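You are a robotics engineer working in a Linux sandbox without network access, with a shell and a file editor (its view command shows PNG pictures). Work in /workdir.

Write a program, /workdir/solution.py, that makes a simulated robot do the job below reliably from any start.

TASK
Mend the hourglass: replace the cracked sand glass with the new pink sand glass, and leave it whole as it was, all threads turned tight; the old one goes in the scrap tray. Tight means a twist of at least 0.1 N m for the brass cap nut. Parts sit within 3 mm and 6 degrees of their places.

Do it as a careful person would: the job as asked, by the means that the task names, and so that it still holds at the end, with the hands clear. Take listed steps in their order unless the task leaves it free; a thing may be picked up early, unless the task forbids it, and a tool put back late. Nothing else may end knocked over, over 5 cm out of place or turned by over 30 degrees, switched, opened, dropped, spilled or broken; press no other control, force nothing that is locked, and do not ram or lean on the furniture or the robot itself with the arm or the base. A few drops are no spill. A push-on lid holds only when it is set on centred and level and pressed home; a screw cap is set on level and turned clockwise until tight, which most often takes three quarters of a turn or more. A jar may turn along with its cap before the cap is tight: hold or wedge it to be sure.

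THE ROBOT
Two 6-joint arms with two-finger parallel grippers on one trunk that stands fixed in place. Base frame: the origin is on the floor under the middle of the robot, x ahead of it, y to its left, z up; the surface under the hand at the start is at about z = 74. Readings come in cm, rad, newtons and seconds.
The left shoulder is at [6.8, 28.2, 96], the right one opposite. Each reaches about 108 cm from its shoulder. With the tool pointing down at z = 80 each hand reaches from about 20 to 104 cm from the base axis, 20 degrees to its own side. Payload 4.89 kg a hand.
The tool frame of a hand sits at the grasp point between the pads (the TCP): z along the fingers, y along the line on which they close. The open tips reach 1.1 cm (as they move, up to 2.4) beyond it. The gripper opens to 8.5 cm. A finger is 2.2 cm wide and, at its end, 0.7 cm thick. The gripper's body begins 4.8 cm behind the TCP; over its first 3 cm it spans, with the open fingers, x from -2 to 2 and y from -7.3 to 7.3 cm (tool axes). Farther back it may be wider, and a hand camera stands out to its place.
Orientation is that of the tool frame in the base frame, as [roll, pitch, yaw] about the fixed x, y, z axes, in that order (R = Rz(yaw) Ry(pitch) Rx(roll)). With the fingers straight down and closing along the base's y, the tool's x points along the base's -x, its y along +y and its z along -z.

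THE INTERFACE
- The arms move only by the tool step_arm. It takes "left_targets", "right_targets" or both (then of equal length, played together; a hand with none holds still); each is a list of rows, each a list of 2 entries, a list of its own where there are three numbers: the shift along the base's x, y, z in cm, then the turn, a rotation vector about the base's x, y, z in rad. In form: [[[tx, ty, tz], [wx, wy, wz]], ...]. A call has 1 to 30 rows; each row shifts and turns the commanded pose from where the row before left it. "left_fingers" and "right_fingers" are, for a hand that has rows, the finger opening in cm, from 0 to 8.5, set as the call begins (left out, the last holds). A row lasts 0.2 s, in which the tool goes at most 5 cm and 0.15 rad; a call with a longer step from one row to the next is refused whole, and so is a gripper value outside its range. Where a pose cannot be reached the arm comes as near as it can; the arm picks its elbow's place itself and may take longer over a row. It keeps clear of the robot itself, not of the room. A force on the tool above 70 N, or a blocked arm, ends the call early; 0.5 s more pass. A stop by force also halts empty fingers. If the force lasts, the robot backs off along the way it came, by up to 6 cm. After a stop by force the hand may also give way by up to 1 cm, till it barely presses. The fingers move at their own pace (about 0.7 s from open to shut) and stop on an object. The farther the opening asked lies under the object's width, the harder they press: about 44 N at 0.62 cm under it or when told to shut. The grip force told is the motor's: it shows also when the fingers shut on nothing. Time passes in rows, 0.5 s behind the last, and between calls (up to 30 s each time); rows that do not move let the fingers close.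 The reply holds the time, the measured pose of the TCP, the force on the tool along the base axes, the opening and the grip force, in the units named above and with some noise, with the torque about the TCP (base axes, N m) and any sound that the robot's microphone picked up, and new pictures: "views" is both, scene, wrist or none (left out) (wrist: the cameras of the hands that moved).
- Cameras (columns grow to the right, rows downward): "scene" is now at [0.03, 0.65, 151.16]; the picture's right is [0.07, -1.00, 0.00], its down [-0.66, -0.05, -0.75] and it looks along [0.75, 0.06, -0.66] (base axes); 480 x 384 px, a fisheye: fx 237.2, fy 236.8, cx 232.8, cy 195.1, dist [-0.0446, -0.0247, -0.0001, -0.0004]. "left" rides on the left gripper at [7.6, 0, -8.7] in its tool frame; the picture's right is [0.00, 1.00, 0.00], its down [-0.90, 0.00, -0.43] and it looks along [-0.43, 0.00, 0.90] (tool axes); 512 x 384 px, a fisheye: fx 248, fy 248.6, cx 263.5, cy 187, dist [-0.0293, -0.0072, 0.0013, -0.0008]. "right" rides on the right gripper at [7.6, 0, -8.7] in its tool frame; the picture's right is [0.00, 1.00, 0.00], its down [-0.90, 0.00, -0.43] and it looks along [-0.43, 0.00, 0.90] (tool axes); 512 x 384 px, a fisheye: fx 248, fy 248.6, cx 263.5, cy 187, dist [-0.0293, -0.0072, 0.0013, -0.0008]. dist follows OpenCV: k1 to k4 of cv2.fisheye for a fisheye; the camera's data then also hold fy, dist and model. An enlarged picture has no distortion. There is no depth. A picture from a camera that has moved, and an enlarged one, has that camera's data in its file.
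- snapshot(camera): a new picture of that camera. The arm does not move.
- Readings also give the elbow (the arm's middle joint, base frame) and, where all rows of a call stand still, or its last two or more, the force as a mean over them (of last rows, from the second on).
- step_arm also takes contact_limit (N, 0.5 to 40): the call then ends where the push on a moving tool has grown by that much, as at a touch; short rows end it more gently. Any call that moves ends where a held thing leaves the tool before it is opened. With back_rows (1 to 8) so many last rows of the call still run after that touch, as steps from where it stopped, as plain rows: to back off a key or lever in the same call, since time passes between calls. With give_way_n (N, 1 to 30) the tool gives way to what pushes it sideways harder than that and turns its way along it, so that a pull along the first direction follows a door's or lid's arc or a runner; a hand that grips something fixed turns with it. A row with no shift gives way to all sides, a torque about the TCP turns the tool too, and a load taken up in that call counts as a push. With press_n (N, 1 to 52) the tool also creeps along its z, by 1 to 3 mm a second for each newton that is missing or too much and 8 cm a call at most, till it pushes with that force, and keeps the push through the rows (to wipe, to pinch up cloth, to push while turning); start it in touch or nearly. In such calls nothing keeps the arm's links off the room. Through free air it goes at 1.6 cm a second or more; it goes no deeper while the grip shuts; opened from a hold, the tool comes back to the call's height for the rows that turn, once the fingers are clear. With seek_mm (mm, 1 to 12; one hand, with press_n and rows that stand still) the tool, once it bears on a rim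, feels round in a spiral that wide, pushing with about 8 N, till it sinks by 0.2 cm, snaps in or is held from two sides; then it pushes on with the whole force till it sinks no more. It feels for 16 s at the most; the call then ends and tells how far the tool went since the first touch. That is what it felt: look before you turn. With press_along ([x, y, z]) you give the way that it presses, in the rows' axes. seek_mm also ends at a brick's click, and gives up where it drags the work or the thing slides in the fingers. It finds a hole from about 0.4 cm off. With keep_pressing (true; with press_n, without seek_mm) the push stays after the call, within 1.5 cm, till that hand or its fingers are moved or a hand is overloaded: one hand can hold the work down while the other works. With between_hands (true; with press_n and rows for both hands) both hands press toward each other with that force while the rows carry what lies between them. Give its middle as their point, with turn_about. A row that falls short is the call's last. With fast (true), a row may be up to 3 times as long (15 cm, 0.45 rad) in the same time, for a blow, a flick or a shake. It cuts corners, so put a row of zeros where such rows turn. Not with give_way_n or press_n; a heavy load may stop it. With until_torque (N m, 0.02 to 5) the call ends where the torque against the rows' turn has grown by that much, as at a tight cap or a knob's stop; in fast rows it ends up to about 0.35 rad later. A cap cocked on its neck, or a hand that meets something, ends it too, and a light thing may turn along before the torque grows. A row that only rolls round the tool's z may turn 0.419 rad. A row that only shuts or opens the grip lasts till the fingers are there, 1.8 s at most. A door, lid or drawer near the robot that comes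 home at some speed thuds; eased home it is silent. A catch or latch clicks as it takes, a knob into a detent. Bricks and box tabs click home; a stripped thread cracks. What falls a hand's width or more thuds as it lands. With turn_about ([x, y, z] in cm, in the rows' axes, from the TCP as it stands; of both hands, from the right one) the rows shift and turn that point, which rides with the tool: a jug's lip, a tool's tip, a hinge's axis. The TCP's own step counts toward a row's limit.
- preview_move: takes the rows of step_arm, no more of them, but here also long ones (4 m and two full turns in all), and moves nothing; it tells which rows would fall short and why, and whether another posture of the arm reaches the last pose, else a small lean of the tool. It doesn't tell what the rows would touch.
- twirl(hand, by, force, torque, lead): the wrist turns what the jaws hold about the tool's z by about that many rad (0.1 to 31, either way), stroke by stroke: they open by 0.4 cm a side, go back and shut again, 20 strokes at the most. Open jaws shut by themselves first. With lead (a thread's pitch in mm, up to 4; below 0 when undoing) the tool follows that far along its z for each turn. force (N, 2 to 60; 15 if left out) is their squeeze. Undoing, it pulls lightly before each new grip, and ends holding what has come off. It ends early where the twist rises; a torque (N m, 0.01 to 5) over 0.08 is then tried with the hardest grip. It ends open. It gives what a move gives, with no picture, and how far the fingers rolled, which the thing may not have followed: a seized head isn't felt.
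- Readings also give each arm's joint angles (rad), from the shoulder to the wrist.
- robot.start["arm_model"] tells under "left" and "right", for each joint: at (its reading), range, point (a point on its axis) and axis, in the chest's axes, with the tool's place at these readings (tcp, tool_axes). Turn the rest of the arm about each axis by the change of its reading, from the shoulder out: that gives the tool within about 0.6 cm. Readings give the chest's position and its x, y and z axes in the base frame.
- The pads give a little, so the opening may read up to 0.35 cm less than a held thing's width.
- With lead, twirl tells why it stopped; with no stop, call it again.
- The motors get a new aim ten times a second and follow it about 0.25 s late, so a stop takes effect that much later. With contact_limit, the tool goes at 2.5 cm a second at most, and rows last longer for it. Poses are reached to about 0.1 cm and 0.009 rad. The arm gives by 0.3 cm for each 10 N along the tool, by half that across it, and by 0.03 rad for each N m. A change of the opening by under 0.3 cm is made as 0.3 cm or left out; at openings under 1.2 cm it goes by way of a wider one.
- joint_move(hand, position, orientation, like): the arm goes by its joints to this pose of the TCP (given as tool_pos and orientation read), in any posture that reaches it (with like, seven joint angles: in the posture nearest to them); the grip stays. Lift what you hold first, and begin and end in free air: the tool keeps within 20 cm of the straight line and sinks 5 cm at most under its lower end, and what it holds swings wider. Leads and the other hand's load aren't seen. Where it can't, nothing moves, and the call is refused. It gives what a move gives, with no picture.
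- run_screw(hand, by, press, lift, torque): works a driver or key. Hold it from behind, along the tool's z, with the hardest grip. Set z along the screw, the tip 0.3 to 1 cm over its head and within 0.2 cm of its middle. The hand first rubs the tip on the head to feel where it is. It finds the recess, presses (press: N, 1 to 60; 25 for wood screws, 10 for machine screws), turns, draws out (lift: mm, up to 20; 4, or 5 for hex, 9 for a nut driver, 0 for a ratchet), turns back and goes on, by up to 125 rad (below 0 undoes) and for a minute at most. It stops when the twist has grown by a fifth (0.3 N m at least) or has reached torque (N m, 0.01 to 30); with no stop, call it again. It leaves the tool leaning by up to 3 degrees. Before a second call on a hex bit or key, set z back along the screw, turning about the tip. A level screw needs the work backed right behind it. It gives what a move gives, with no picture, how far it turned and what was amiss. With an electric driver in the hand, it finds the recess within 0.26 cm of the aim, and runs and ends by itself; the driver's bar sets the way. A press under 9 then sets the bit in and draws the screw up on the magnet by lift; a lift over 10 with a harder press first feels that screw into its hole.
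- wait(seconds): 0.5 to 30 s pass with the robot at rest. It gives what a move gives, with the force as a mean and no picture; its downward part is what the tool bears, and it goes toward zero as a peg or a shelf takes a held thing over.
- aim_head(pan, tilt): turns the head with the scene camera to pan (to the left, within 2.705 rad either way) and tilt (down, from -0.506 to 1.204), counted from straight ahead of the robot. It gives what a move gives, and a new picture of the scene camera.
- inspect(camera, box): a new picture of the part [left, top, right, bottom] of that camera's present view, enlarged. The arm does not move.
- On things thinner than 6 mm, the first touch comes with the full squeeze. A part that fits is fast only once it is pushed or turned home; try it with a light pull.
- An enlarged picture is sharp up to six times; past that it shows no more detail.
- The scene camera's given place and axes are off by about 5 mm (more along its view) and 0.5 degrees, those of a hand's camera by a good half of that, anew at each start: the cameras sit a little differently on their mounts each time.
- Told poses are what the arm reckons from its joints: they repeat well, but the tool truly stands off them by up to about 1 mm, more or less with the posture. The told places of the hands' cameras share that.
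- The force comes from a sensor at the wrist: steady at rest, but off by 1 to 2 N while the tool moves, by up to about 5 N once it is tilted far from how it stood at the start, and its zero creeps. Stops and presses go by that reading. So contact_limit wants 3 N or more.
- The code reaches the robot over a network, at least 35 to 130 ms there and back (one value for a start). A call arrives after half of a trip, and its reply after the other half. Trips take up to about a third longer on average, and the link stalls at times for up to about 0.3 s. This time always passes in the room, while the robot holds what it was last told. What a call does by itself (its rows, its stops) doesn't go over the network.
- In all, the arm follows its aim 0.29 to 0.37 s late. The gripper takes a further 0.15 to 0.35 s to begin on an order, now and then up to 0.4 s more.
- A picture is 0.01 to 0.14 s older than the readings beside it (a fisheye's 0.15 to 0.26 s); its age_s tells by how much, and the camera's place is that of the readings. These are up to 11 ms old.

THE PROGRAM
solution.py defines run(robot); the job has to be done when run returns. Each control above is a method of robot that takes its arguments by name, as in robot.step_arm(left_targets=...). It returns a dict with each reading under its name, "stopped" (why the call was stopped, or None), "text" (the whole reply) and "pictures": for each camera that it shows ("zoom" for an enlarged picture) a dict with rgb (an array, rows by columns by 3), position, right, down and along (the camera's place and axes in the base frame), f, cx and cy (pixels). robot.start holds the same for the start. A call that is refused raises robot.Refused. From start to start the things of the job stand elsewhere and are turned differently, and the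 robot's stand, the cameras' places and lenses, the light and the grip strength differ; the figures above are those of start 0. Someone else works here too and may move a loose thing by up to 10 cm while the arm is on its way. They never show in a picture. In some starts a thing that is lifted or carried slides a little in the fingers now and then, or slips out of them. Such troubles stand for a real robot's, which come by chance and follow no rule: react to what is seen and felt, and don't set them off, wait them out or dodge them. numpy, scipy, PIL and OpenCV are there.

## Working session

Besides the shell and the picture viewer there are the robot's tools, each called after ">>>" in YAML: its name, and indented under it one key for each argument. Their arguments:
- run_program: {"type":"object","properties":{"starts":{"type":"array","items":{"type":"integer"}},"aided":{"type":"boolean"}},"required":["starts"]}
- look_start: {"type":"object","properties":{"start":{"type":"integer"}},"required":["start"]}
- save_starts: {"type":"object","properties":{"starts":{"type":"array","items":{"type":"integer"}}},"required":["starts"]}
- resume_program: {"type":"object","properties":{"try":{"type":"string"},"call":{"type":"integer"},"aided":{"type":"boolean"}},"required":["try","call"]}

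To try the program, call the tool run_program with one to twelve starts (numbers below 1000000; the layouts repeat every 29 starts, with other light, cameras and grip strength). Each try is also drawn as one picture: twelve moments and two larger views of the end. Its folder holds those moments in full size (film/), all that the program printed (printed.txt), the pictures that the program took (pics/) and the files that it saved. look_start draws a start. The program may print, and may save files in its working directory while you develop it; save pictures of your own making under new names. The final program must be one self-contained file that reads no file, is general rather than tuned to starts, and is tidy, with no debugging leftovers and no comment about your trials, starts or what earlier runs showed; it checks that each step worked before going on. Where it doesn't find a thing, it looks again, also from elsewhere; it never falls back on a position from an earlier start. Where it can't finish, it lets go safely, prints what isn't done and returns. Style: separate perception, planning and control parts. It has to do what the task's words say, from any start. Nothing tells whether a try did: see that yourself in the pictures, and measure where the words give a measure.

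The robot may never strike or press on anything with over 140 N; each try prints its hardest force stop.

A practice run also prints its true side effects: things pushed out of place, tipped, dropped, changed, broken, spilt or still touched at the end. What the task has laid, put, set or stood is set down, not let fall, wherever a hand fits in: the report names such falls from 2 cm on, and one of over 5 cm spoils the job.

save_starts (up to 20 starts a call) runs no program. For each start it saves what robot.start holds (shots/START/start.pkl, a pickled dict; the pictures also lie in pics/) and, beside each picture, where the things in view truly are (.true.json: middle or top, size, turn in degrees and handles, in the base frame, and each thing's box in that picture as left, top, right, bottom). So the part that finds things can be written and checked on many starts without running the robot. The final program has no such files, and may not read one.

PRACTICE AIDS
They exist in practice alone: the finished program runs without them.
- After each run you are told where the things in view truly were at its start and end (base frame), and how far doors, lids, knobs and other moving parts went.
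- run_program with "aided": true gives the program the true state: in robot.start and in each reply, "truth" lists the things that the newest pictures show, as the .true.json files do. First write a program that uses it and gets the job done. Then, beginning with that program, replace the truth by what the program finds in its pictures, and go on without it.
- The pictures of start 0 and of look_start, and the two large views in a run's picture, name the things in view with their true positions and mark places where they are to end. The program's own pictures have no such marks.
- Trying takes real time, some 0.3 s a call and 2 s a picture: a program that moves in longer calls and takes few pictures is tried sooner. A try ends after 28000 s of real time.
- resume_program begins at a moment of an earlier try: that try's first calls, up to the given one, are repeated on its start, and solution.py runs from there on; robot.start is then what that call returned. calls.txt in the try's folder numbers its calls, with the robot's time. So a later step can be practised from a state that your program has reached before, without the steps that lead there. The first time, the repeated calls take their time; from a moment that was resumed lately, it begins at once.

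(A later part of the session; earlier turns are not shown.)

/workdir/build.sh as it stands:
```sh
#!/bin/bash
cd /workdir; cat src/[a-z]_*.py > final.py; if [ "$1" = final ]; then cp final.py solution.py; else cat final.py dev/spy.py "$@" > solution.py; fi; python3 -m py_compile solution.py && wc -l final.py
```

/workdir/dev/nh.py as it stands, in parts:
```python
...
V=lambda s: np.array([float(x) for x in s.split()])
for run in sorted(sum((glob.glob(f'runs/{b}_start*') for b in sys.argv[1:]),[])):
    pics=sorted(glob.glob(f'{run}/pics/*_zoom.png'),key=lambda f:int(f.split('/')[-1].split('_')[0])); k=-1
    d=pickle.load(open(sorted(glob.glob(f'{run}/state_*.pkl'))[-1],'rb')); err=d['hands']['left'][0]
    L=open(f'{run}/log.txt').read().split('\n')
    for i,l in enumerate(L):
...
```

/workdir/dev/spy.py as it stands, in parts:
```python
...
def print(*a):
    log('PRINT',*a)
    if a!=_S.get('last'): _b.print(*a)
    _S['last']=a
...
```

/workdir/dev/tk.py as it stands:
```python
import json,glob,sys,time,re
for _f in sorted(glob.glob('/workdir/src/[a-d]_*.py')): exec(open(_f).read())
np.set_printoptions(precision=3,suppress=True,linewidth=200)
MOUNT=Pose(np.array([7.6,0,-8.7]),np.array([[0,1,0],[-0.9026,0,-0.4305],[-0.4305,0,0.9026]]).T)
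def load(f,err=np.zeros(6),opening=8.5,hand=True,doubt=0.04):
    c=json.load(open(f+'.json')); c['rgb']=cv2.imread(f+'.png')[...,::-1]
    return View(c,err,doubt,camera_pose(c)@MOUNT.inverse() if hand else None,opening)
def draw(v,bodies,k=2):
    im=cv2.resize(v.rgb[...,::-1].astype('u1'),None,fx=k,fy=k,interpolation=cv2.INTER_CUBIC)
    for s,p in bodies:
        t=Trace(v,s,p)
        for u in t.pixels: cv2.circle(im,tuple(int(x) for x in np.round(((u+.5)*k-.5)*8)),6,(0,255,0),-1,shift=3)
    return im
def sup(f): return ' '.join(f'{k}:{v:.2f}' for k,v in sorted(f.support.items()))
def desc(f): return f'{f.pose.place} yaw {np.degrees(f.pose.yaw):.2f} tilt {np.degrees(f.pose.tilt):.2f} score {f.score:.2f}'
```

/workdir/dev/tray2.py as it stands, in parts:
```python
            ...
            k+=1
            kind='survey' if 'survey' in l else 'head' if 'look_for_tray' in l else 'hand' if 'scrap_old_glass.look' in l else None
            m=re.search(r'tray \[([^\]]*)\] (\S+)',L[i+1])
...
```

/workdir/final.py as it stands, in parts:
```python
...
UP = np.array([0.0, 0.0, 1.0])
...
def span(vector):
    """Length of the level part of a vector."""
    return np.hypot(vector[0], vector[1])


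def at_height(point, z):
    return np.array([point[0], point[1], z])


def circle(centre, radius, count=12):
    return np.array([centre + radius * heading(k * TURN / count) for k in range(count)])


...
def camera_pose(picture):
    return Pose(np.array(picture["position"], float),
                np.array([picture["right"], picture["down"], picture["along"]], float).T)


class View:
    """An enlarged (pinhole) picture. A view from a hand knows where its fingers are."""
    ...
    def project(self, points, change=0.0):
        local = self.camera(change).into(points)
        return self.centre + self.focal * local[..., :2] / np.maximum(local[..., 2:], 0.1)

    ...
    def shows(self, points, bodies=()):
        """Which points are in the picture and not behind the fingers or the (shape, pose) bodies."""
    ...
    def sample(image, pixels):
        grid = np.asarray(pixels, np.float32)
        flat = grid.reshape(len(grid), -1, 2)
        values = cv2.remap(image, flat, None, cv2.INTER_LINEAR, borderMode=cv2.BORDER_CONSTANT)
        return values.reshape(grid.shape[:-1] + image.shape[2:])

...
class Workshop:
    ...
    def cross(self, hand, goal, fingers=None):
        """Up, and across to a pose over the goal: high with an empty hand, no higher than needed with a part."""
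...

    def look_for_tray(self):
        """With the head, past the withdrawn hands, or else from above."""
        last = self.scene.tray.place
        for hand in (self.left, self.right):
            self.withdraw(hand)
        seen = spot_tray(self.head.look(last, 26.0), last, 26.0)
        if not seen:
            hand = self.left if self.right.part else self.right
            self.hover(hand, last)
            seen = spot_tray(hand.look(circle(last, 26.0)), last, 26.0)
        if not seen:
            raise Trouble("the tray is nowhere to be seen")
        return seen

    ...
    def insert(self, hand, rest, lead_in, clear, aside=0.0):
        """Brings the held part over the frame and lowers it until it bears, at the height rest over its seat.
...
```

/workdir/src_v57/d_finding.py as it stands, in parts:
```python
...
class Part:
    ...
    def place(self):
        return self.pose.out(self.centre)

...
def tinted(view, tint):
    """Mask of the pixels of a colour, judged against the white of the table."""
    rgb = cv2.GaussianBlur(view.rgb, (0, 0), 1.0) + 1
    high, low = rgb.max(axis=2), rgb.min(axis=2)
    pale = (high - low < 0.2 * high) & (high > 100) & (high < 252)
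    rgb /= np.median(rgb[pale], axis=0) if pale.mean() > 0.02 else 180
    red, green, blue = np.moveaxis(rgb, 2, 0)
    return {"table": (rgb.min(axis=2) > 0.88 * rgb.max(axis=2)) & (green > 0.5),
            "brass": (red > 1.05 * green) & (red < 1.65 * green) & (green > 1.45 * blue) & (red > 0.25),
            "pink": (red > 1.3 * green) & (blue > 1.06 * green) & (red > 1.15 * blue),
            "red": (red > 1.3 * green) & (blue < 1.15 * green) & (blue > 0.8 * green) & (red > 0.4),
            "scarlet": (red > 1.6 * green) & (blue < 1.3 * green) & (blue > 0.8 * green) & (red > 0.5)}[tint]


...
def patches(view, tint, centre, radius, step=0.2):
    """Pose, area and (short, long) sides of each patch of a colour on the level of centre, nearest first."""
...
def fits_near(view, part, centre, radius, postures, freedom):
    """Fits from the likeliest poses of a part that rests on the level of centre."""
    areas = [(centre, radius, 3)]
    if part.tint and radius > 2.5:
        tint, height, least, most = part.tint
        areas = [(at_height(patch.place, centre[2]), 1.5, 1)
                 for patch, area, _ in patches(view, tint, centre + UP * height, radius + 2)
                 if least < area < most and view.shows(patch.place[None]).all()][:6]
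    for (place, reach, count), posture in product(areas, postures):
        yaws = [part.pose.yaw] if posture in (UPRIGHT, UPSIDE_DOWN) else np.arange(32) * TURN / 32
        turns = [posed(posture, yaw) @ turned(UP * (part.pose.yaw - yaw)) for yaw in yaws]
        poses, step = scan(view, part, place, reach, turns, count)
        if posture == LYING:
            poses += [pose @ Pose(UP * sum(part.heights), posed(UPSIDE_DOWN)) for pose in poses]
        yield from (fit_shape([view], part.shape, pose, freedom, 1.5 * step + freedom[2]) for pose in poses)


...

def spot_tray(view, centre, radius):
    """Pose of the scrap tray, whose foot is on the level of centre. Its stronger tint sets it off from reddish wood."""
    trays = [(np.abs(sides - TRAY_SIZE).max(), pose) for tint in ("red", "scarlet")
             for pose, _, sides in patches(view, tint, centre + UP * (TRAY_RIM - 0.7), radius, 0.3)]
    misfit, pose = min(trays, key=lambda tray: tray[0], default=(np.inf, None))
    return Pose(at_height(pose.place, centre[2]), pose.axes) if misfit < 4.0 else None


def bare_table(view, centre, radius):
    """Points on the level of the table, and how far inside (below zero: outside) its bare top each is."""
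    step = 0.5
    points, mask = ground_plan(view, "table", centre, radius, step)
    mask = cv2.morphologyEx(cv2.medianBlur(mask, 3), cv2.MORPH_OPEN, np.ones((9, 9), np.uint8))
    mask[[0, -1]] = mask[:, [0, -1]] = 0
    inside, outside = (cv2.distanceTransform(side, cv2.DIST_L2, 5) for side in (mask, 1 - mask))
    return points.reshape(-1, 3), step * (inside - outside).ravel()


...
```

View /tmp/a.png

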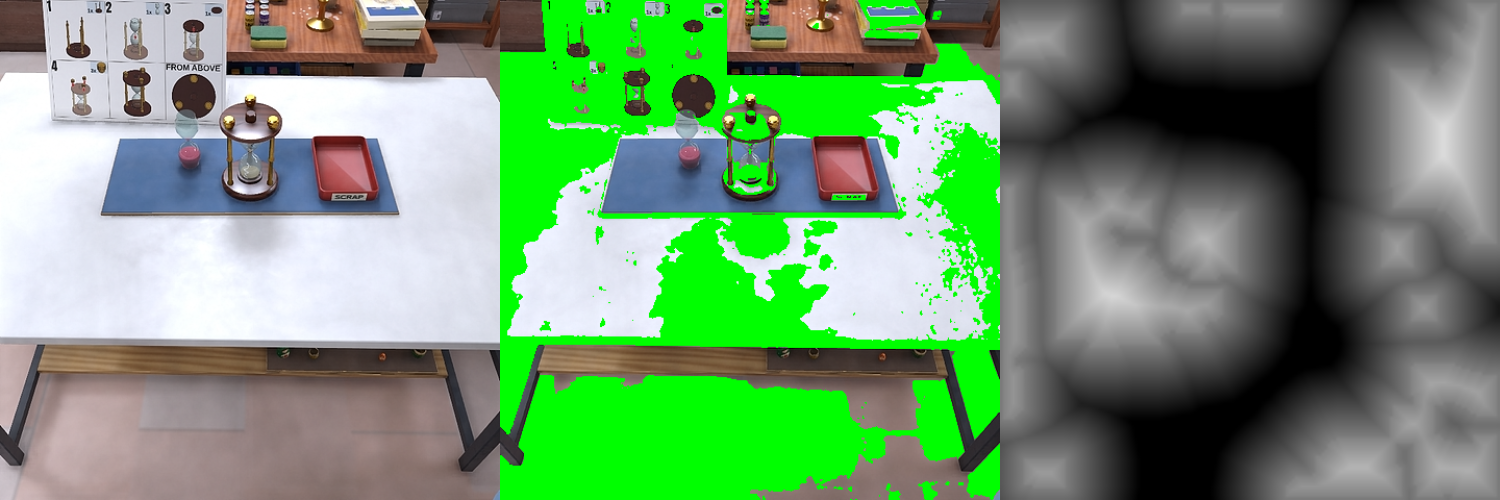

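```bash
cd /workdir && cat > dev/white.py <<'E'
import sys; sys.path.insert(0,'/workdir/dev')
from tk import *
import tk
def surveys():
    out={}
    for run in sorted(glob.glob('runs/*_start*')):
        z=sorted(glob.glob(f'{run}/pics/*_zoom.png'),key=lambda f:int(f.split('/')[-1].split('_')[0]))
        if z and int(z[0].split('/')[-1].split('_')[0])==5:
            c=json.load(open(z[0][:-4]+'.json'))
            if c['position'][2]>140: out[int(run.split('start')[1])]=z[0][:-4]
    return out
def ref(v,kind):
    rgb = cv2.GaussianBlur(v.rgb, (0, 0), 1.0) + 1
    high, low = rgb.max(axis=2), rgb.min(axis=2)
    pale = (high - low < 0.2 * high) & (high > 100) & (high < 252)
    if kind=='old': return rgb,np.median(rgb[pale],axis=0)
    if kind=='half': return rgb,np.median(rgb[pale&(high>=np.median(high[pale]))],axis=0)
    if kind=='halfclip':
        pale = (high - low < 0.2 * high) & (high > 100)
        return rgb,np.median(rgb[pale&(high>=np.median(high[pale]))],axis=0)
if __name__=='__main__':
  G=lambda xs,ys: np.array([[x,y,74.] for x in xs for y in ys])
  tab=G(np.arange(56,68),np.arange(-30,31,2)); flo=G(np.arange(36,43),np.arange(-20,21,2))
  R={}
  for s,f in sorted(surveys().items()):
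    v=load(f,hand=False,doubt=0.8); row=''; flag=False
    for kind in ('old','half','halfclip'):
        rgb,w=ref(v,kind); n=rgb/w; m=((n.min(axis=2)>0.88*n.max(axis=2))&(n[...,1]>0.5)).astype('f4')
        a,b=(v.sample(m,v.project(p)).mean() for p in (tab,flo)); row+=f' | {kind} {np.round(w)} t={a:.2f} f={b:.2f}'; flag|=a<0.97; R.setdefault(kind,[]).append((a,b,w.mean()))
    t=v.sample(rgb,v.project(tab)).reshape(-1,3); R.setdefault('true',[]).append((*np.median(t,axis=0),(np.ptp(np.median(t,axis=0))/np.median(t,axis=0).max())))
    if flag: print(s,np.round(np.median(t,axis=0)),row)
  for k,r in R.items(): r=np.array(r); print(k,len(r),'mean',r.mean(0),'min',r.min(0),'max',r.max(0))
E
python3 dev/white.py
```

```text
181 [233. 237. 251.]  | old [190. 177. 179.] t=0.33 f=0.21 | half [223. 226. 238.] t=1.00 f=0.02 | halfclip [235. 239. 252.] t=1.00 f=0.00
old 100 mean [  0.993   0.059 170.337] min [  0.333   0.    138.656] max [  1.      0.233 202.   ]
half 100 mean [  1.      0.034 182.977] min [  1.      0.    145.607] max [  1.      0.199 229.316]
halfclip 100 mean [  1.      0.034 183.11 ] min [  1.      0.    145.607] max [  1.      0.199 242.106]
true 100 mean [173.305 178.54  187.437   0.081] min [138.108 142.192 141.889   0.003] max [233.485 237.333 251.274   0.197]
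```

```bash
cd /workdir && python3 - <<'E'
def sub(f,a,b):
    s=open(f).read(); assert s.count(a)==1,(f,a,s.count(a)); open(f,'w').write(s.replace(a,b))
sub('src/d_finding.py','''    """Mask of the pixels of a colour, judged against the white of the table."""
    rgb = cv2.GaussianBlur(view.rgb, (0, 0), 1.0) + 1
    high, low = rgb.max(axis=2), rgb.min(axis=2)
    pale = (high - low < 0.2 * high) & (high > 100) & (high < 252)
    rgb /= np.median(rgb[pale], axis=0) if pale.mean() > 0.02 else 180
''','''    """Mask of the pixels of a colour, judged against the white of the table: the brighter half of all that is pale."""
    rgb = cv2.GaussianBlur(view.rgb, (0, 0), 1.0) + 1
    high, low = rgb.max(axis=2), rgb.min(axis=2)
    pale = (high - low < 0.3 * high) & (high > 80)
    rgb /= np.median(rgb[pale & (high >= np.median(high[pale]))], axis=0) if pale.mean() > 0.02 else 180
''')
E
cat > dev/white2.py <<'E'
import sys; sys.path.insert(0,'/workdir/dev')
from tk import *
from white import surveys
NS={}
for name in ('src_v57','src'):
    NS[name]=ns={'__name__':'__main__'}
    for f in sorted(glob.glob(f'{name}/[a-e]_*.py')): exec(open(f).read(),ns)
G=lambda xs,ys: np.array([[x,y,74.] for x in xs for y in ys]); C=np.array([76,0,74.])
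R={}
for s,f in sorted(surveys().items()):
    v=load(f,hand=False,doubt=0.8); out=[]
    for name,ns in NS.items():
        t=ns['spot_tray'](v,C+UP*.7,42); pts,b=ns['bare_table'](v,C,42)
        pk=[(p.place,a) for p,a,_ in ns['patches'](v,'pink',C+UP*3.2,34) if 5<a<45]
        want=t.place+[3,33,0]; k=min(range(len(pk)),key=lambda i:span(pk[i][0]-want)) if pk else None
        room=b[(np.abs(pts[:,0]-62)<5)&(np.abs(pts[:,1])<20)].max()
        out.append([*t.place[:2],room,(b>0).mean(),*( (span(pk[k][0]-want),pk[k][1],k) if pk else (99,0,9))])
        R.setdefault(name,[]).append(out[-1])
    d=np.abs(np.subtract(*out))
    if d[0]>0.8 or d[1]>0.8 or d[2]>1 or d[3]>0.06 or out[1][4]>4 or out[1][5]<8: print(s,np.round(out,1).tolist())
for k,r in R.items(): r=np.array(r); print(k,len(r),'mean',r.mean(0),'\n  min',r.min(0),'\n  max',r.max(0))
E
python3 dev/white2.py
```

```text
129 [[83.4, -16.0, 15.0, 0.6, 0.4, 18.1, 1.0], [82.4, -16.0, 14.5, 0.6, 0.9, 18.2, 1.0]]
143 [[83.5, -14.3, 14.0, 0.6, 0.7, 21.0, 3.0], [82.6, -14.2, 14.0, 0.6, 0.3, 21.0, 4.0]]
177 [[89.6, -10.6, 16.0, 0.6, 0.6, 18.4, 1.0], [88.8, -10.7, 15.5, 0.6, 0.3, 18.6, 2.0]]
181 [[85.0, -20.0, 6.3, 0.3, 0.4, 14.4, 1.0], [84.7, -19.9, 15.0, 0.6, 0.4, 20.5, 1.0]]
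src_v57 100 mean [ 85.524 -13.998  15.073   0.591   0.906  18.952   1.51 ] 
  min [ 81.1   -28.187   6.3     0.267   0.078  14.38    0.   ] 
  max [91.15  -4.35  16.386  0.631  2.617 21.88   3.   ]
src 100 mean [ 85.492 -14.001  15.071   0.592   0.884  19.255   1.52 ] 
  min [ 81.1   -28.207  12.5     0.555   0.05   16.48    0.   ] 
  max [90.811 -4.35  16.     0.63   2.618 21.88   4.   ]
```

```bash
cd /workdir && cat > dev/white3.py <<'E'
import sys; sys.path.insert(0,'/workdir/dev')
from tk import *
NS={}
for name in ('src_v57','src'):
    NS[name]=ns={'__name__':'__main__'}
    for f in sorted(glob.glob(f'{name}/[a-e]_*.py')): exec(open(f).read(),ns)
R={}; rng=np.random.default_rng(0)
for run in sorted(sum((glob.glob(f'runs/{b}_start*') for b in sys.argv[1:]),[])):
    pics=sorted(glob.glob(f'{run}/pics/*_zoom.png'),key=lambda f:int(f.split('/')[-1].split('_')[0])); k=-1
    L=open(f'{run}/log.txt').read().split('\n'); miss={}
    for i,l in enumerate(L):
        if 'ZOOM' not in l: continue
        k+=1; v=None
        if not L[i+1].startswith('   T'): continue
        for thing,tint,lo,hi,dz in (('nut','brass',1,12,0.2),('pink','pink',5,45,-4.0),('tray',None,0,0,0)):
            for m in re.findall(thing+r' \[([^\]]*)\] \S+ (\S+)',L[i+1]):
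                p=np.array(eval(m[0]))+UP*dz
                if thing=='tray':
                    if not ('look_for_tray' in l or 'scrap_old_glass.look' in l): continue
                    v=v or load(pics[k][:-4],hand='scene' not in l)
                    for name,ns in NS.items():
                        t=ns['spot_tray'](v,at_height(p,74.7),26); R.setdefault((thing,name),[]).append(t is not None and span(t.place-p)<3.2)
                    break
                if p[2]>(75.8 if thing=='nut' else 77.3) or m[1]!='0' or rng.random()>0.5: continue
                v=v or load(pics[k][:-4],hand='scene' not in l)
                if not v.shows(circle(p,1.2 if thing=='nut' else 2.5,4)).all(): continue
                for name,ns in NS.items():
                    ok=any(lo<a<hi and span(q.place-p)<1.5 for q,a,_ in ns['patches'](v,tint,p,6)); R.setdefault((thing,name),[]).append(ok)
                    if not ok: miss[thing,name]=miss.get((thing,name),0)+1
    if any(miss.get((t,'src'),0)>miss.get((t,'src_v57'),0) for t in ('nut','pink')): print(run,miss)
for k,r in sorted(R.items()): print(k,len(r),sum(r))
E
timeout 500 python3 dev/white3.py 053 055 058
```

```text
runs/055_start155 {('pink', 'src'): 1, ('nut', 'src_v57'): 2, ('nut', 'src'): 2}
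('nut', 'src') 452 351
('nut', 'src_v57') 452 350
('pink', 'src') 184 142
('pink', 'src_v57') 184 143
('tray', 'src') 113 113
('tray', 'src_v57') 113 113
```

>>> save_starts:
  starts: [500,501,502,503,504,505,506,507,508,509,510,511,512,513,514,515,516,517,518,519]

```text
shots/500: start.pkl, pics/000_scene.true.json, pics/000_right.true.json, pics/000_left.true.json
shots/501: start.pkl, pics/000_scene.true.json, pics/000_right.true.json, pics/000_left.true.json
shots/502: start.pkl, pics/000_scene.true.json, pics/000_right.true.json, pics/000_left.true.json
shots/503: start.pkl, pics/000_scene.true.json, pics/000_right.true.json, pics/000_left.true.json
shots/504: start.pkl, pics/000_scene.true.json, pics/000_right.true.json, pics/000_left.true.json
shots/505: start.pkl, pics/000_scene.true.json, pics/000_right.true.json, pics/000_left.true.json
shots/506: start.pkl, pics/000_scene.true.json, pics/000_right.true.json, pics/000_left.true.json
shots/507: start.pkl, pics/000_scene.true.json, pics/000_right.true.json, pics/000_left.true.json
shots/508: start.pkl, pics/000_scene.true.json, pics/000_right.true.json, pics/000_left.true.json
shots/509: start.pkl, pics/000_scene.true.json, pics/000_right.true.json, pics/000_left.true.json
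shots/510: start.pkl, pics/000_scene.true.json, pics/000_right.true.json, pics/000_left.true.json
shots/511: start.pkl, pics/000_scene.true.json, pics/000_right.true.json, pics/000_left.true.json
shots/512: start.pkl, pics/000_scene.true.json, pics/000_right.true.json, pics/000_left.true.json
shots/513: start.pkl, pics/000_scene.true.json, pics/000_right.true.json, pics/000_left.true.json
shots/514: start.pkl, pics/000_scene.true.json, pics/000_right.true.json, pics/000_left.true.json
shots/515: start.pkl, pics/000_scene.true.json, pics/000_right.true.json, pics/000_left.true.json
shots/516: start.pkl, pics/000_scene.true.json, pics/000_right.true.json, pics/000_left.true.json
shots/517: start.pkl, pics/000_scene.true.json, pics/000_right.true.json, pics/000_left.true.json
shots/518: start.pkl, pics/000_scene.true.json, pics/000_right.true.json, pics/000_left.true.json
shots/519: start.pkl, pics/000_scene.true.json, pics/000_right.true.json, pics/000_left.true.json
```

>>> save_starts:
  starts: [520,521,522,523,524,525,526,527,528,529,530,531,532,533,534,535,536,537,538,539]

```text
shots/520: start.pkl, pics/000_scene.true.json, pics/000_right.true.json, pics/000_left.true.json
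shots/521: start.pkl, pics/000_scene.true.json, pics/000_right.true.json, pics/000_left.true.json
shots/522: start.pkl, pics/000_scene.true.json, pics/000_right.true.json, pics/000_left.true.json
shots/523: start.pkl, pics/000_scene.true.json, pics/000_right.true.json, pics/000_left.true.json
shots/524: start.pkl, pics/000_scene.true.json, pics/000_right.true.json, pics/000_left.true.json
shots/525: start.pkl, pics/000_scene.true.json, pics/000_right.true.json, pics/000_left.true.json
shots/526: start.pkl, pics/000_scene.true.json, pics/000_right.true.json, pics/000_left.true.json
shots/527: start.pkl, pics/000_scene.true.json, pics/000_right.true.json, pics/000_left.true.json
shots/528: start.pkl, pics/000_scene.true.json, pics/000_right.true.json, pics/000_left.true.json
shots/529: start.pkl, pics/000_scene.true.json, pics/000_right.true.json, pics/000_left.true.json
shots/530: start.pkl, pics/000_scene.true.json, pics/000_right.true.json, pics/000_left.true.json
shots/531: start.pkl, pics/000_scene.true.json, pics/000_right.true.json, pics/000_left.true.json
shots/532: start.pkl, pics/000_scene.true.json, pics/000_right.true.json, pics/000_left.true.json
shots/533: start.pkl, pics/000_scene.true.json, pics/000_right.true.json, pics/000_left.true.json
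shots/534: start.pkl, pics/000_scene.true.json, pics/000_right.true.json, pics/000_left.true.json
shots/535: start.pkl, pics/000_scene.true.json, pics/000_right.true.json, pics/000_left.true.json
shots/536: start.pkl, pics/000_scene.true.json, pics/000_right.true.json, pics/000_left.true.json
shots/537: start.pkl, pics/000_scene.true.json, pics/000_right.true.json, pics/000_left.true.json
shots/538: start.pkl, pics/000_scene.true.json, pics/000_right.true.json, pics/000_left.true.json
shots/539: start.pkl, pics/000_scene.true.json, pics/000_right.true.json, pics/000_left.true.json
```

>>> save_starts:
  starts: [540,541,542,543,544,545,546,547,548,549,550,551,552,553,554,555,556,557,558,559]

```text
shots/540: start.pkl, pics/000_scene.true.json, pics/000_right.true.json, pics/000_left.true.json
shots/541: start.pkl, pics/000_scene.true.json, pics/000_right.true.json, pics/000_left.true.json
shots/542: start.pkl, pics/000_scene.true.json, pics/000_right.true.json, pics/000_left.true.json
shots/543: start.pkl, pics/000_scene.true.json, pics/000_right.true.json, pics/000_left.true.json
shots/544: start.pkl, pics/000_scene.true.json, pics/000_right.true.json, pics/000_left.true.json
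shots/545: start.pkl, pics/000_scene.true.json, pics/000_right.true.json, pics/000_left.true.json
shots/546: start.pkl, pics/000_scene.true.json, pics/000_right.true.json, pics/000_left.true.json
shots/547: start.pkl, pics/000_scene.true.json, pics/000_right.true.json, pics/000_left.true.json
shots/548: start.pkl, pics/000_scene.true.json, pics/000_right.true.json, pics/000_left.true.json
shots/549: start.pkl, pics/000_scene.true.json, pics/000_right.true.json, pics/000_left.true.json
shots/550: start.pkl, pics/000_scene.true.json, pics/000_right.true.json, pics/000_left.true.json
shots/551: start.pkl, pics/000_scene.true.json, pics/000_right.true.json, pics/000_left.true.json
shots/552: start.pkl, pics/000_scene.true.json, pics/000_right.true.json, pics/000_left.true.json
shots/553: start.pkl, pics/000_scene.true.json, pics/000_right.true.json, pics/000_left.true.json
shots/554: start.pkl, pics/000_scene.true.json, pics/000_right.true.json, pics/000_left.true.json
shots/555: start.pkl, pics/000_scene.true.json, pics/000_right.true.json, pics/000_left.true.json
shots/556: start.pkl, pics/000_scene.true.json, pics/000_right.true.json, pics/000_left.true.json
shots/557: start.pkl, pics/000_scene.true.json, pics/000_right.true.json, pics/000_left.true.json
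shots/558: start.pkl, pics/000_scene.true.json, pics/000_right.true.json, pics/000_left.true.json
shots/559: start.pkl, pics/000_scene.true.json, pics/000_right.true.json, pics/000_left.true.json
```

```bash
cd /workdir; ls shots | wc -l; ls shots/500 shots/500/pics; cat shots/500/pics/000_scene.json; echo; head -c 500 shots/500/pics/000_scene.true.json; cat runs/058_start181/pics/*5_zoom.json; python3 -c "
import cv2,glob;print(cv2.imread(glob.glob('runs/058_start181/pics/*5_zoom.png')[0]).shape)"
```

```text
89
shots/500:
pics
start.pkl

shots/500/pics:
000_left.json
000_left.png
000_left.true.json
000_right.json
000_right.png
000_right.true.json
000_scene.json
000_scene.png
000_scene.true.json
{"position": [0.0, -1.33, 151.26], "right": [-0.1535, -0.9881, 0.0], "down": [-0.6475, 0.1006, -0.7554], "along": [0.7464, -0.116, -0.6553], "f": 237.2, "cx": 232.8, "cy": 195.1, "fy": 236.8, "dist": [-0.0446, -0.0247, -0.0001, -0.0004], "model": "fisheye", "age_s": 0.226}
{"time_s": 0.0, "things": [{"name": "hourglass frame", "centre": [81.5, -0.4, 83.2], "size": [12.0, 12.0, 17.0], "yaw": -89.0, "tilt": 0, "foot_top_z": [74.7, 91.7], "box": [191, 182, 217, 212]}, {"name": "pink sand glass", "centre": [87.2, 12.7, 81.2], "size": [4.9, 4.9, 13.1], "yaw": -89.0, "tilt": 0, "foot_top_z": [74.7, 87.8], "box": [170, 174, 182, 201]}, {"name": "hourglass end plate", "centre": [81.5, -0.4, 90.7], "size": [11.8, 12.0, 3.5], "yaw": -89.0, "tilt": 0, "foot_top_z": [89.0, 92{"position": [-0.26, 0.09, 150.58], "right": [0.0101, -0.9999, 0.0], "down": [-0.7131, -0.0072, -0.7011], "along": [0.701, 0.0071, -0.7131], "f": 501.5, "cx": 236.3, "cy": 198.9, "age_s": 0.174}(480, 480, 3)
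```

```bash
cd /workdir && sed -i 's/view.shows(patch.place\[None\]).all()\]\[:6\]/view.shows(patch.place[None]).all()][:8]/' src/d_finding.py && cat > dev/white4.py <<'E'
import sys; sys.path.insert(0,'/workdir/dev')
from tk import *
exec(open('src/e_planning.py').read())
C=np.array([76,0,74.]); R=[]
for d in sorted(glob.glob('shots/*'),key=lambda d:int(d[6:])):
    f=f'{d}/pics/000_scene'; c=json.load(open(f+'.json')); T={t['name']:t for t in json.load(open(f+'.true.json'))['things']}
    cam=camera_pose(c); a=C+UP*.7-cam.place; a/=np.linalg.norm(a); r=np.cross(a,UP); r/=np.linalg.norm(r); dn=np.cross(a,r)
    u,w=np.meshgrid(np.arange(480.),np.arange(480.)); rays=((u-236)[...,None]*r+(w-199)[...,None]*dn+501*a)@cam.axes
    o=np.hypot(rays[...,0],rays[...,1])+1e-9; th=np.arctan2(o,rays[...,2]); th*=np.polyval([*c['dist'][::-1],1],th**2)
    im=cv2.remap(cv2.imread(f+'.png')[...,::-1],(c['cx']+c['f']*rays[...,0]*th/o).astype('f4'),(c['cy']+c['fy']*rays[...,1]*th/o).astype('f4'),cv2.INTER_CUBIC)
    v=View(dict(rgb=im,position=cam.place,right=r,down=dn,along=a,f=501,cx=236,cy=199),np.zeros(6),0.8)
    t=spot_tray(v,C+UP*.7,42); pts,b=bare_table(v,C,42); room=b[(np.abs(pts[:,0]-62)<5)&(np.abs(pts[:,1])<20)].max()
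    tt=T.get('scrap tray'); te=np.nan if tt is None else 99 if t is None else span(t.place-(tt.get('centre') or tt['top']))
    pk=[(p.place,a) for p,a,_ in patches(v,'pink',C+UP*3.2,34) if 5<a<45]; g=T.get('pink sand glass')
    k=min(range(len(pk)),key=lambda i:span(pk[i][0]-g['centre'])) if pk and g else None
    pe,pa=(np.nan,np.nan) if g is None else (99,0) if k is None else (span(pk[k][0]-g['centre']),pk[k][1])
    tab=np.median(v.sample(v.rgb,v.project(np.array([[x,y,74.] for x in range(56,68) for y in range(-30,31,2)]))).reshape(-1,3),axis=0)
    R.append([te,room,(b>0).mean(),pe,pa,k or 0,tab.max(),np.ptp(tab)/tab.max()])
    if te>3.5 or room<12 or pe>3.5 or pa<12 or (k or 0)>4: print(d,np.round(R[-1],2)); cv2.imwrite(f'/tmp/w_{d[6:]}.png',im[...,::-1])
R=np.array(R); print(len(R),'tray err, room, share, pink err, area, rank, bright, cast\n',np.nanmean(R,0),'\n',np.nanmin(R,0),'\n',np.nanmax(R,0))
E
python3 dev/white4.py
```

```text
shots/13 [  3.76  13.5    0.62   2.53  14.62   2.   183.99   0.1 ]
shots/544 [  3.8   15.69   0.61   2.1   14.44   3.   220.62   0.09]
89 tray err, room, share, pink err, area, rank, bright, cast
 [  1.444  15.34    0.585   1.234  15.877   1.202 208.203   0.079] 
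 [  0.132  13.5     0.535   0.1    13.52    0.    167.      0.01 ] 
 [  3.798  16.598   0.624   3.493  18.84    3.    251.305   0.194]
```

```bash
cd /workdir && for r in runs/058_*; do echo ${r#*start} $(awk '/== STEP screw/{if(m)printf "%.2f(%d) ",m,n; m=0;n=0} /TWIST/{n++; if($3>m)m=$3} END{printf "%.2f(%d)",m,n}' $r/log.txt); done; ./build.sh final && awk 'length>120' final.py && cmp final.py solution.py && cp final.py final_059.py && rm -rf src_v59 && cp -r src src_v59 && diff final_057.py final_059.py
```

```text
176 0.22(2) 0.22(2) 0.22(2)
177 0.22(2) 0.22(2) 0.22(2)
178 0.22(2) 0.22(2) 0.22(3)
179 0.20(3) 0.20(6) 0.22(3)
180 0.22(3) 0.22(2) 0.22(3)
181 0.00(0)
182 0.20(4) 0.22(2) 0.20(4)
183 0.20(3) 0.22(2) 0.22(2)
184 0.22(2) 0.22(2) 0.22(2)
185 0.22(2) 0.22(2) 0.22(2)
186 0.22(2) 0.22(2) 0.22(2)
187 0.22(2) 0.22(2) 0.22(2)
1906 final.py
463c463
<     """Mask of the pixels of a colour, judged against the white of the table."""
---
>     """Mask of the pixels of a colour, judged against the white of the table: the brighter half of all that is pale."""
466,467c466,467
<     pale = (high - low < 0.2 * high) & (high > 100) & (high < 252)
<     rgb /= np.median(rgb[pale], axis=0) if pale.mean() > 0.02 else 180
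---
>     pale = (high - low < 0.3 * high) & (high > 80)
>     rgb /= np.median(rgb[pale & (high >= np.median(high[pale]))], axis=0) if pale.mean() > 0.02 else 180
581c581
<                  if least < area < most and view.shows(patch.place[None]).all()][:6]
---
>                  if least < area < most and view.shows(patch.place[None]).all()][:8]
```

>>> run_program:
  starts: [188,189,190,191,192,193,194,195,196,197,198,199]

```text
start 188: the program ran to its end; ended at 1470 s after 856 calls; force stops 0; side effects: none; picture: runs/062_start188/film.png
truly, at the start (base frame, cm): hourglass frame middle [82.5, 9.9, 83.2], turned -87.0 degrees; pink sand glass middle [87.9, 23.2, 81.2], turned -87.0 degrees; hourglass end plate middle [82.5, 9.9, 90.7], turned -87.0 degrees; brass cap nut middle [80.0, 13.9, 91.9], turned -87.0 degrees; brass cap nut middle [80.3, 5.7, 91.9], turned -87.0 degrees; cracked sand glass middle [82.5, 9.9, 83.0], turned -87.0 degrees; scrap tray top [86.4, -9.9, 75.1], turned -87.0 degrees
truly, at the end (base frame, cm): hourglass frame middle [82.6, 10.0, 83.2], turned -88.0 degrees; pink sand glass middle [82.5, 10.0, 83.0], turned -131.0 degrees; hourglass end plate middle [82.6, 10.1, 90.7], turned -88.0 degrees; brass cap nut middle [87.3, 10.2, 91.9], turned 161.0 degrees; brass cap nut middle [80.1, 13.9, 91.9], turned 162.0 degrees; brass cap nut middle [80.4, 5.8, 91.9], turned 164.0 degrees; cracked sand glass middle [84.9, -10.6, 81.6], turned -128.0 degrees; scrap tray top [86.4, -9.9, 75.1], turned -87.0 degrees
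The hourglass is mended.

start 189: the program ran to its end; ended at 1363 s after 835 calls; force stops 0; side effects: none; picture: runs/062_start189/film.png
truly, at the start (base frame, cm): hourglass frame middle [82.2, 5.9, 83.2], turned -90.0 degrees; pink sand glass middle [88.2, 18.9, 81.2], turned -90.0 degrees; hourglass end plate middle [82.2, 5.9, 90.7], turned -90.0 degrees; brass cap nut middle [79.9, 9.9, 91.9], turned -90.0 degrees; brass cap nut middle [79.9, 1.8, 91.9], turned -90.0 degrees; cracked sand glass middle [82.2, 5.9, 83.0], turned -90.0 degrees; scrap tray top [85.2, -14.1, 75.1], turned -90.0 degrees
truly, at the end (base frame, cm): hourglass frame middle [82.4, 5.9, 83.2], turned -89.0 degrees; pink sand glass middle [82.4, 5.9, 83.0], turned -133.0 degrees; hourglass end plate middle [82.4, 5.8, 90.7], turned -90.0 degrees; brass cap nut middle [87.1, 5.9, 91.9], turned 151.0 degrees; brass cap nut middle [80.0, 9.9, 91.9], turned 152.0 degrees; brass cap nut middle [80.1, 1.8, 91.9], turned 154.0 degrees; cracked sand glass middle [83.8, -14.8, 81.6], turned -131.0 degrees; scrap tray top [85.2, -14.1, 75.1], turned -90.0 degrees
The hourglass is mended.

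start 190: the program ran to its end; ended at 1317 s after 849 calls; force stops 0; side effects: none; picture: runs/062_start190/film.png
truly, at the start (base frame, cm): hourglass frame middle [81.7, 11.0, 83.2], turned -89.0 degrees; pink sand glass middle [87.5, 24.1, 81.2], turned -89.0 degrees; hourglass end plate middle [81.7, 11.0, 90.7], turned -89.0 degrees; brass cap nut middle [86.4, 11.1, 91.9], turned -89.0 degrees; brass cap nut middle [79.3, 15.1, 91.9], turned -89.0 degrees; brass cap nut middle [79.4, 6.9, 91.9], turned -89.0 degrees; cracked sand glass middle [81.7, 11.0, 83.0], turned -89.0 degrees; scrap tray top [84.9, -8.9, 75.1], turned -89.0 degrees
truly, at the end (base frame, cm): hourglass frame middle [81.7, 11.0, 83.2], turned -90.0 degrees; pink sand glass middle [81.7, 11.0, 83.0], turned -137.0 degrees; hourglass end plate middle [81.7, 11.0, 90.7], turned -90.0 degrees; brass cap nut middle [86.4, 11.0, 91.9], turned 144.0 degrees; brass cap nut middle [79.3, 15.0, 91.9], turned 142.0 degrees; brass cap nut middle [79.4, 6.9, 91.9], turned 159.0 degrees; cracked sand glass middle [83.4, -9.6, 81.6], turned -128.0 degrees; scrap tray top [84.9, -8.9, 75.1], turned -89.0 degrees
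The hourglass is mended.

start 191: the program ran to its end; ended at 1388 s after 879 calls; force stops 0; side effects: none; picture: runs/062_start191/film.png
truly, at the start (base frame, cm): hourglass frame middle [85.9, 9.6, 83.2], turned -91.0 degrees; pink sand glass middle [92.0, 22.6, 81.2], turned -91.0 degrees; hourglass end plate middle [85.9, 9.6, 90.7], turned -91.0 degrees; brass cap nut middle [90.6, 9.6, 91.9], turned -91.0 degrees; brass cap nut middle [83.6, 13.7, 91.9], turned -91.0 degrees; brass cap nut middle [83.5, 5.6, 91.9], turned -91.0 degrees; cracked sand glass middle [85.9, 9.6, 83.0], turned -91.0 degrees; scrap tray top [88.7, -10.4, 75.1], turned -91.0 degrees
truly, at the end (base frame, cm): hourglass frame middle [86.0, 9.6, 83.2], turned -91.0 degrees; pink sand glass middle [85.9, 9.6, 83.0], turned -137.0 degrees; hourglass end plate middle [86.0, 9.6, 90.7], turned -91.0 degrees; brass cap nut middle [90.7, 9.6, 91.9], turned 147.0 degrees; brass cap nut middle [83.7, 13.7, 91.9], turned 139.0 degrees; brass cap nut middle [83.6, 5.6, 91.9], turned 150.0 degrees; cracked sand glass middle [87.3, -11.0, 81.6], turned -129.0 degrees; scrap tray top [88.7, -10.4, 75.1], turned -91.0 degrees
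The hourglass is mended.

start 192: the program ran to its end; ended at 1454 s after 923 calls; force stops 0; side effects: none; picture: runs/062_start192/film.png
truly, at the start (base frame, cm): hourglass frame middle [80.5, -4.0, 83.2], turned -90.0 degrees; pink sand glass middle [86.5, 9.0, 81.2], turned -90.0 degrees; hourglass end plate middle [80.5, -4.0, 90.7], turned -90.0 degrees; brass cap nut middle [85.2, -4.0, 91.9], turned -90.0 degrees; brass cap nut middle [78.1, 0.0, 91.9], turned -90.0 degrees; brass cap nut middle [78.1, -8.1, 91.9], turned -90.0 degrees; cracked sand glass middle [80.5, -4.0, 83.0], turned -90.0 degrees; scrap tray top [83.5, -24.0, 75.1], turned -90.0 degrees
truly, at the end (base frame, cm): hourglass frame middle [80.6, -4.0, 83.2], turned -90.0 degrees; pink sand glass middle [80.6, -3.9, 83.0], turned -128.0 degrees; hourglass end plate middle [80.6, -3.9, 90.7], turned -90.0 degrees; brass cap nut middle [85.3, -4.0, 91.9], turned 151.0 degrees; brass cap nut middle [78.3, 0.1, 91.9], turned 147.0 degrees; brass cap nut middle [78.3, -8.0, 91.9], turned 161.0 degrees; cracked sand glass middle [81.8, -24.7, 81.6], turned -137.0 degrees; scrap tray top [83.5, -24.0, 75.1], turned -90.0 degrees
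The hourglass is mended.

start 193: the program ran to its end; ended at 1438 s after 892 calls; force stops 0; side effects: none; picture: runs/062_start193/film.png
truly, at the start (base frame, cm): hourglass frame middle [82.3, 5.9, 83.2], turned -94.0 degrees; pink sand glass middle [89.1, 18.5, 81.2], turned -94.0 degrees; hourglass end plate middle [82.3, 5.9, 90.7], turned -94.0 degrees; brass cap nut middle [87.0, 5.6, 91.9], turned -94.0 degrees; brass cap nut middle [80.2, 10.1, 91.9], turned -94.0 degrees; cracked sand glass middle [82.3, 5.9, 83.0], turned -94.0 degrees; scrap tray top [84.0, -14.3, 75.1], turned -94.0 degrees
truly, at the end (base frame, cm): hourglass frame middle [82.3, 5.8, 83.2], turned -94.0 degrees; pink sand glass middle [82.3, 5.8, 83.0], turned -136.0 degrees; hourglass end plate middle [82.4, 5.8, 90.7], turned -94.0 degrees; brass cap nut middle [87.0, 5.5, 91.9], turned 151.0 degrees; brass cap nut middle [80.3, 10.0, 91.9], turned 139.0 degrees; brass cap nut middle [79.7, 1.9, 91.9], turned -130.0 degrees; cracked sand glass middle [82.4, -14.8, 81.6], turned -135.0 degrees; scrap tray top [84.0, -14.3, 75.1], turned -94.0 degrees
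Trouble in 'take nut 3 off': the cap nut has left the fingers.
Trouble in 'put the pink glass in': the pink glass has left the fingers.
The hourglass is mended.

start 194: the program ran to its end; ended at 1418 s after 851 calls; force stops 0; side effects: none; picture: runs/062_start194/film.png
truly, at the start (base frame, cm): hourglass frame middle [80.5, 6.0, 83.2], turned -90.0 degrees; pink sand glass middle [86.5, 19.0, 81.2], turned -90.0 degrees; hourglass end plate middle [80.5, 6.0, 90.7], turned -90.0 degrees; brass cap nut middle [78.2, 10.0, 91.9], turned -90.0 degrees; brass cap nut middle [78.2, 1.9, 91.9], turned -90.0 degrees; cracked sand glass middle [80.5, 6.0, 83.0], turned -90.0 degrees; scrap tray top [83.5, -14.0, 75.1], turned -90.0 degrees
truly, at the end (base frame, cm): hourglass frame middle [80.5, 5.7, 83.2], turned -90.0 degrees; pink sand glass middle [80.5, 5.6, 83.0], turned -134.0 degrees; hourglass end plate middle [80.5, 5.8, 90.7], turned -90.0 degrees; brass cap nut middle [85.2, 5.7, 91.9], turned 155.0 degrees; brass cap nut middle [78.2, 9.8, 91.9], turned 138.0 degrees; brass cap nut middle [78.2, 1.7, 91.9], turned 152.0 degrees; cracked sand glass middle [81.9, -14.7, 81.6], turned -131.0 degrees; scrap tray top [83.5, -14.0, 75.1], turned -90.0 degrees
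The hourglass is mended.

start 195: the program ran to its end; ended at 1390 s after 886 calls; force stops 0; side effects: none; picture: runs/062_start195/film.png
truly, at the start (base frame, cm): hourglass frame middle [86.7, 10.0, 83.2], turned -90.0 degrees; pink sand glass middle [92.7, 23.1, 81.2], turned -90.0 degrees; hourglass end plate middle [86.7, 10.0, 90.7], turned -90.0 degrees; brass cap nut middle [84.4, 6.0, 91.9], turned -90.0 degrees; cracked sand glass middle [86.7, 10.0, 83.0], turned -90.0 degrees; scrap tray top [89.8, -9.9, 75.1], turned -90.0 degrees
truly, at the end (base frame, cm): hourglass frame middle [86.7, 10.1, 83.2], turned -90.0 degrees; pink sand glass middle [86.7, 10.1, 83.0], turned -137.0 degrees; hourglass end plate middle [86.8, 10.2, 90.7], turned -90.0 degrees; brass cap nut middle [91.4, 10.1, 91.9], turned 165.0 degrees; brass cap nut middle [84.4, 14.1, 91.9], turned 162.0 degrees; brass cap nut middle [84.4, 6.0, 91.9], turned 165.0 degrees; cracked sand glass middle [88.2, -10.5, 81.6], turned -129.0 degrees; scrap tray top [89.8, -9.9, 75.1], turned -90.0 degrees
The hourglass is mended.

start 196: the program ran to its end; ended at 1394 s after 846 calls; force stops 0; side effects: none; picture: runs/062_start196/film.png
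truly, at the start (base frame, cm): hourglass frame middle [82.4, 9.7, 83.2], turned -89.0 degrees; pink sand glass middle [88.2, 22.8, 81.2], turned -89.0 degrees; hourglass end plate middle [82.4, 9.7, 90.7], turned -89.0 degrees; brass cap nut middle [80.0, 13.8, 91.9], turned -89.0 degrees; brass cap nut middle [80.1, 5.6, 91.9], turned -89.0 degrees; cracked sand glass middle [82.4, 9.7, 83.0], turned -89.0 degrees; scrap tray top [85.6, -10.2, 75.1], turned -89.0 degrees
truly, at the end (base frame, cm): hourglass frame middle [82.5, 9.7, 83.2], turned -89.0 degrees; pink sand glass middle [82.4, 9.7, 83.0], turned -135.0 degrees; hourglass end plate middle [82.4, 9.6, 90.7], turned -90.0 degrees; brass cap nut middle [87.2, 9.7, 91.9], turned 156.0 degrees; brass cap nut middle [80.0, 13.7, 91.9], turned 152.0 degrees; brass cap nut middle [80.2, 5.6, 91.9], turned 165.0 degrees; cracked sand glass middle [84.2, -11.0, 81.6], turned -129.0 degrees; scrap tray top [85.6, -10.2, 75.1], turned -89.0 degrees
The hourglass is mended.

start 197: the program ran to its end; ended at 1486 s after 946 calls; force stops 0; side effects: none; picture: runs/062_start197/film.png
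truly, at the start (base frame, cm): hourglass frame middle [87.1, 10.3, 83.2], turned -92.0 degrees; pink sand glass middle [93.6, 23.0, 81.2], turned -92.0 degrees; hourglass end plate middle [87.1, 10.3, 90.7], turned -92.0 degrees; brass cap nut middle [91.8, 10.1, 91.9], turned -92.0 degrees; brass cap nut middle [84.9, 14.4, 91.9], turned -92.0 degrees; brass cap nut middle [84.6, 6.3, 91.9], turned -92.0 degrees; cracked sand glass middle [87.1, 10.3, 83.0], turned -92.0 degrees; scrap tray top [89.3, -9.8, 75.1], turned -92.0 degrees
truly, at the end (base frame, cm): hourglass frame middle [87.1, 10.3, 83.2], turned -92.0 degrees; pink sand glass middle [87.0, 10.3, 83.0], turned -142.0 degrees; hourglass end plate middle [87.1, 10.2, 90.7], turned -92.0 degrees; brass cap nut middle [91.8, 10.1, 91.9], turned 154.0 degrees; brass cap nut middle [84.9, 14.4, 91.9], turned 132.0 degrees; brass cap nut middle [84.6, 6.3, 91.9], turned 162.0 degrees; cracked sand glass middle [87.8, -10.5, 81.6], turned -128.0 degrees; scrap tray top [89.3, -9.8, 75.1], turned -92.0 degrees
The hourglass is mended.

start 198: the program ran to its end; ended at 1617 s after 932 calls; force stops 0; side effects: none; picture: runs/062_start198/film.png
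truly, at the start (base frame, cm): hourglass frame middle [80.5, 1.0, 83.2], turned -90.0 degrees; pink sand glass middle [86.5, 14.0, 81.2], turned -90.0 degrees; hourglass end plate middle [80.5, 1.0, 90.7], turned -90.0 degrees; brass cap nut middle [85.2, 1.0, 91.9], turned -90.0 degrees; brass cap nut middle [78.2, 5.0, 91.9], turned -90.0 degrees; brass cap nut middle [78.1, -3.1, 91.9], turned -90.0 degrees; cracked sand glass middle [80.5, 1.0, 83.0], turned -90.0 degrees; scrap tray top [83.5, -19.0, 75.1], turned -90.0 degrees; scrap tray middle [83.5, -19.0, 76.2], turned -90.0 degrees
truly, at the end (base frame, cm): hourglass frame middle [80.5, 0.9, 83.2], turned -92.0 degrees; pink sand glass middle [80.4, 1.0, 83.0], turned -135.0 degrees; hourglass end plate middle [80.5, 1.0, 90.7], turned -92.0 degrees; brass cap nut middle [78.2, 5.0, 91.9], turned 22.0 degrees; brass cap nut middle [85.2, 0.8, 91.9], turned -112.0 degrees; brass cap nut middle [78.0, -3.1, 91.9], turned 171.0 degrees; cracked sand glass middle [82.0, -19.7, 81.6], turned -126.0 degrees; scrap tray top [83.5, -19.0, 75.1], turned -90.0 degrees
Trouble in 'screw nut 1 tight': the cap nut has left the fingers.
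The hourglass is mended.

start 199: the program ran to its end; ended at 1328 s after 850 calls; force stops 0; side effects: none; picture: runs/062_start199/film.png
truly, at the start (base frame, cm): hourglass frame middle [81.7, 6.1, 83.2], turned -89.0 degrees; pink sand glass middle [87.6, 19.2, 81.2], turned -89.0 degrees; hourglass end plate middle [81.7, 6.1, 90.7], turned -89.0 degrees; brass cap nut middle [86.4, 6.2, 91.9], turned -89.0 degrees; brass cap nut middle [79.3, 10.2, 91.9], turned -89.0 degrees; cracked sand glass middle [81.7, 6.1, 83.0], turned -89.0 degrees; scrap tray top [85.0, -13.8, 75.1], turned -89.0 degrees
truly, at the end (base frame, cm): hourglass frame middle [81.8, 6.2, 83.2], turned -90.0 degrees; pink sand glass middle [81.9, 6.3, 83.0], turned -133.0 degrees; hourglass end plate middle [81.9, 6.3, 90.7], turned -89.0 degrees; brass cap nut middle [86.5, 6.3, 91.9], turned 152.0 degrees; brass cap nut middle [79.5, 10.3, 91.9], turned 170.0 degrees; brass cap nut middle [79.5, 2.2, 91.9], turned -177.0 degrees; cracked sand glass middle [83.5, -14.5, 81.6], turned -131.0 degrees; scrap tray top [85.0, -13.8, 75.1], turned -89.0 degrees
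The hourglass is mended.
```

```bash
cd /workdir && python3 - <<'E'
import glob,json,cv2,numpy as np
fs=sorted(glob.glob('runs/062_start198/pics/*_zoom.png'),key=lambda f:int(f.split('/')[-1].split('_')[0]))
out=[]
for f in fs:
    c=json.load(open(f[:-4]+'.json')); k=int(f.split('/')[-1].split('_')[0])
    if 440<k<600: out.append(f"{k}:{np.round(c['position']).astype(int).tolist()}")
print(' '.join(out))
ims=[]
for r in sorted(glob.glob('runs/062_start*')):
    f=sorted(glob.glob(r+'/pics/*_zoom.png'),key=lambda f:int(f.split('/')[-1].split('_')[0]))
    h=[x for x in f if json.load(open(x[:-4]+'.json'))['position'][2]>140][-1]
    im=cv2.resize(cv2.imread(h),(330,330)); cv2.putText(im,r[-3:],(5,20),0,0.7,(0,255,0),2); ims.append(im)
cv2.imwrite('/tmp/b.png',np.vstack([np.hstack(ims[i:i+4]) for i in range(0,12,4)]))
E
```

```text
441:[56, 10, 109] 452:[56, 6, 107] 455:[51, 2, 108] 462:[55, -21, 93] 470:[55, -21, 89] 476:[62, 2, 105] 479:[56, -3, 105] 488:[56, -3, 107] 497:[58, 35, 90] 507:[58, 35, 87] 517:[59, 2, 106] 518:[59, 2, 106] 523:[50, 30, 119] 524:[50, 30, 119] 531:[65, 32, 90] 539:[65, 32, 87] 544:[61, 6, 106] 545:[61, 6, 106] 546:[61, 6, 106] 559:[72, -3, 102] 567:[72, -3, 102] 574:[72, -3, 102] 581:[73, -3, 102] 590:[73, -3, 102] 598:[72, -3, 102]
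```

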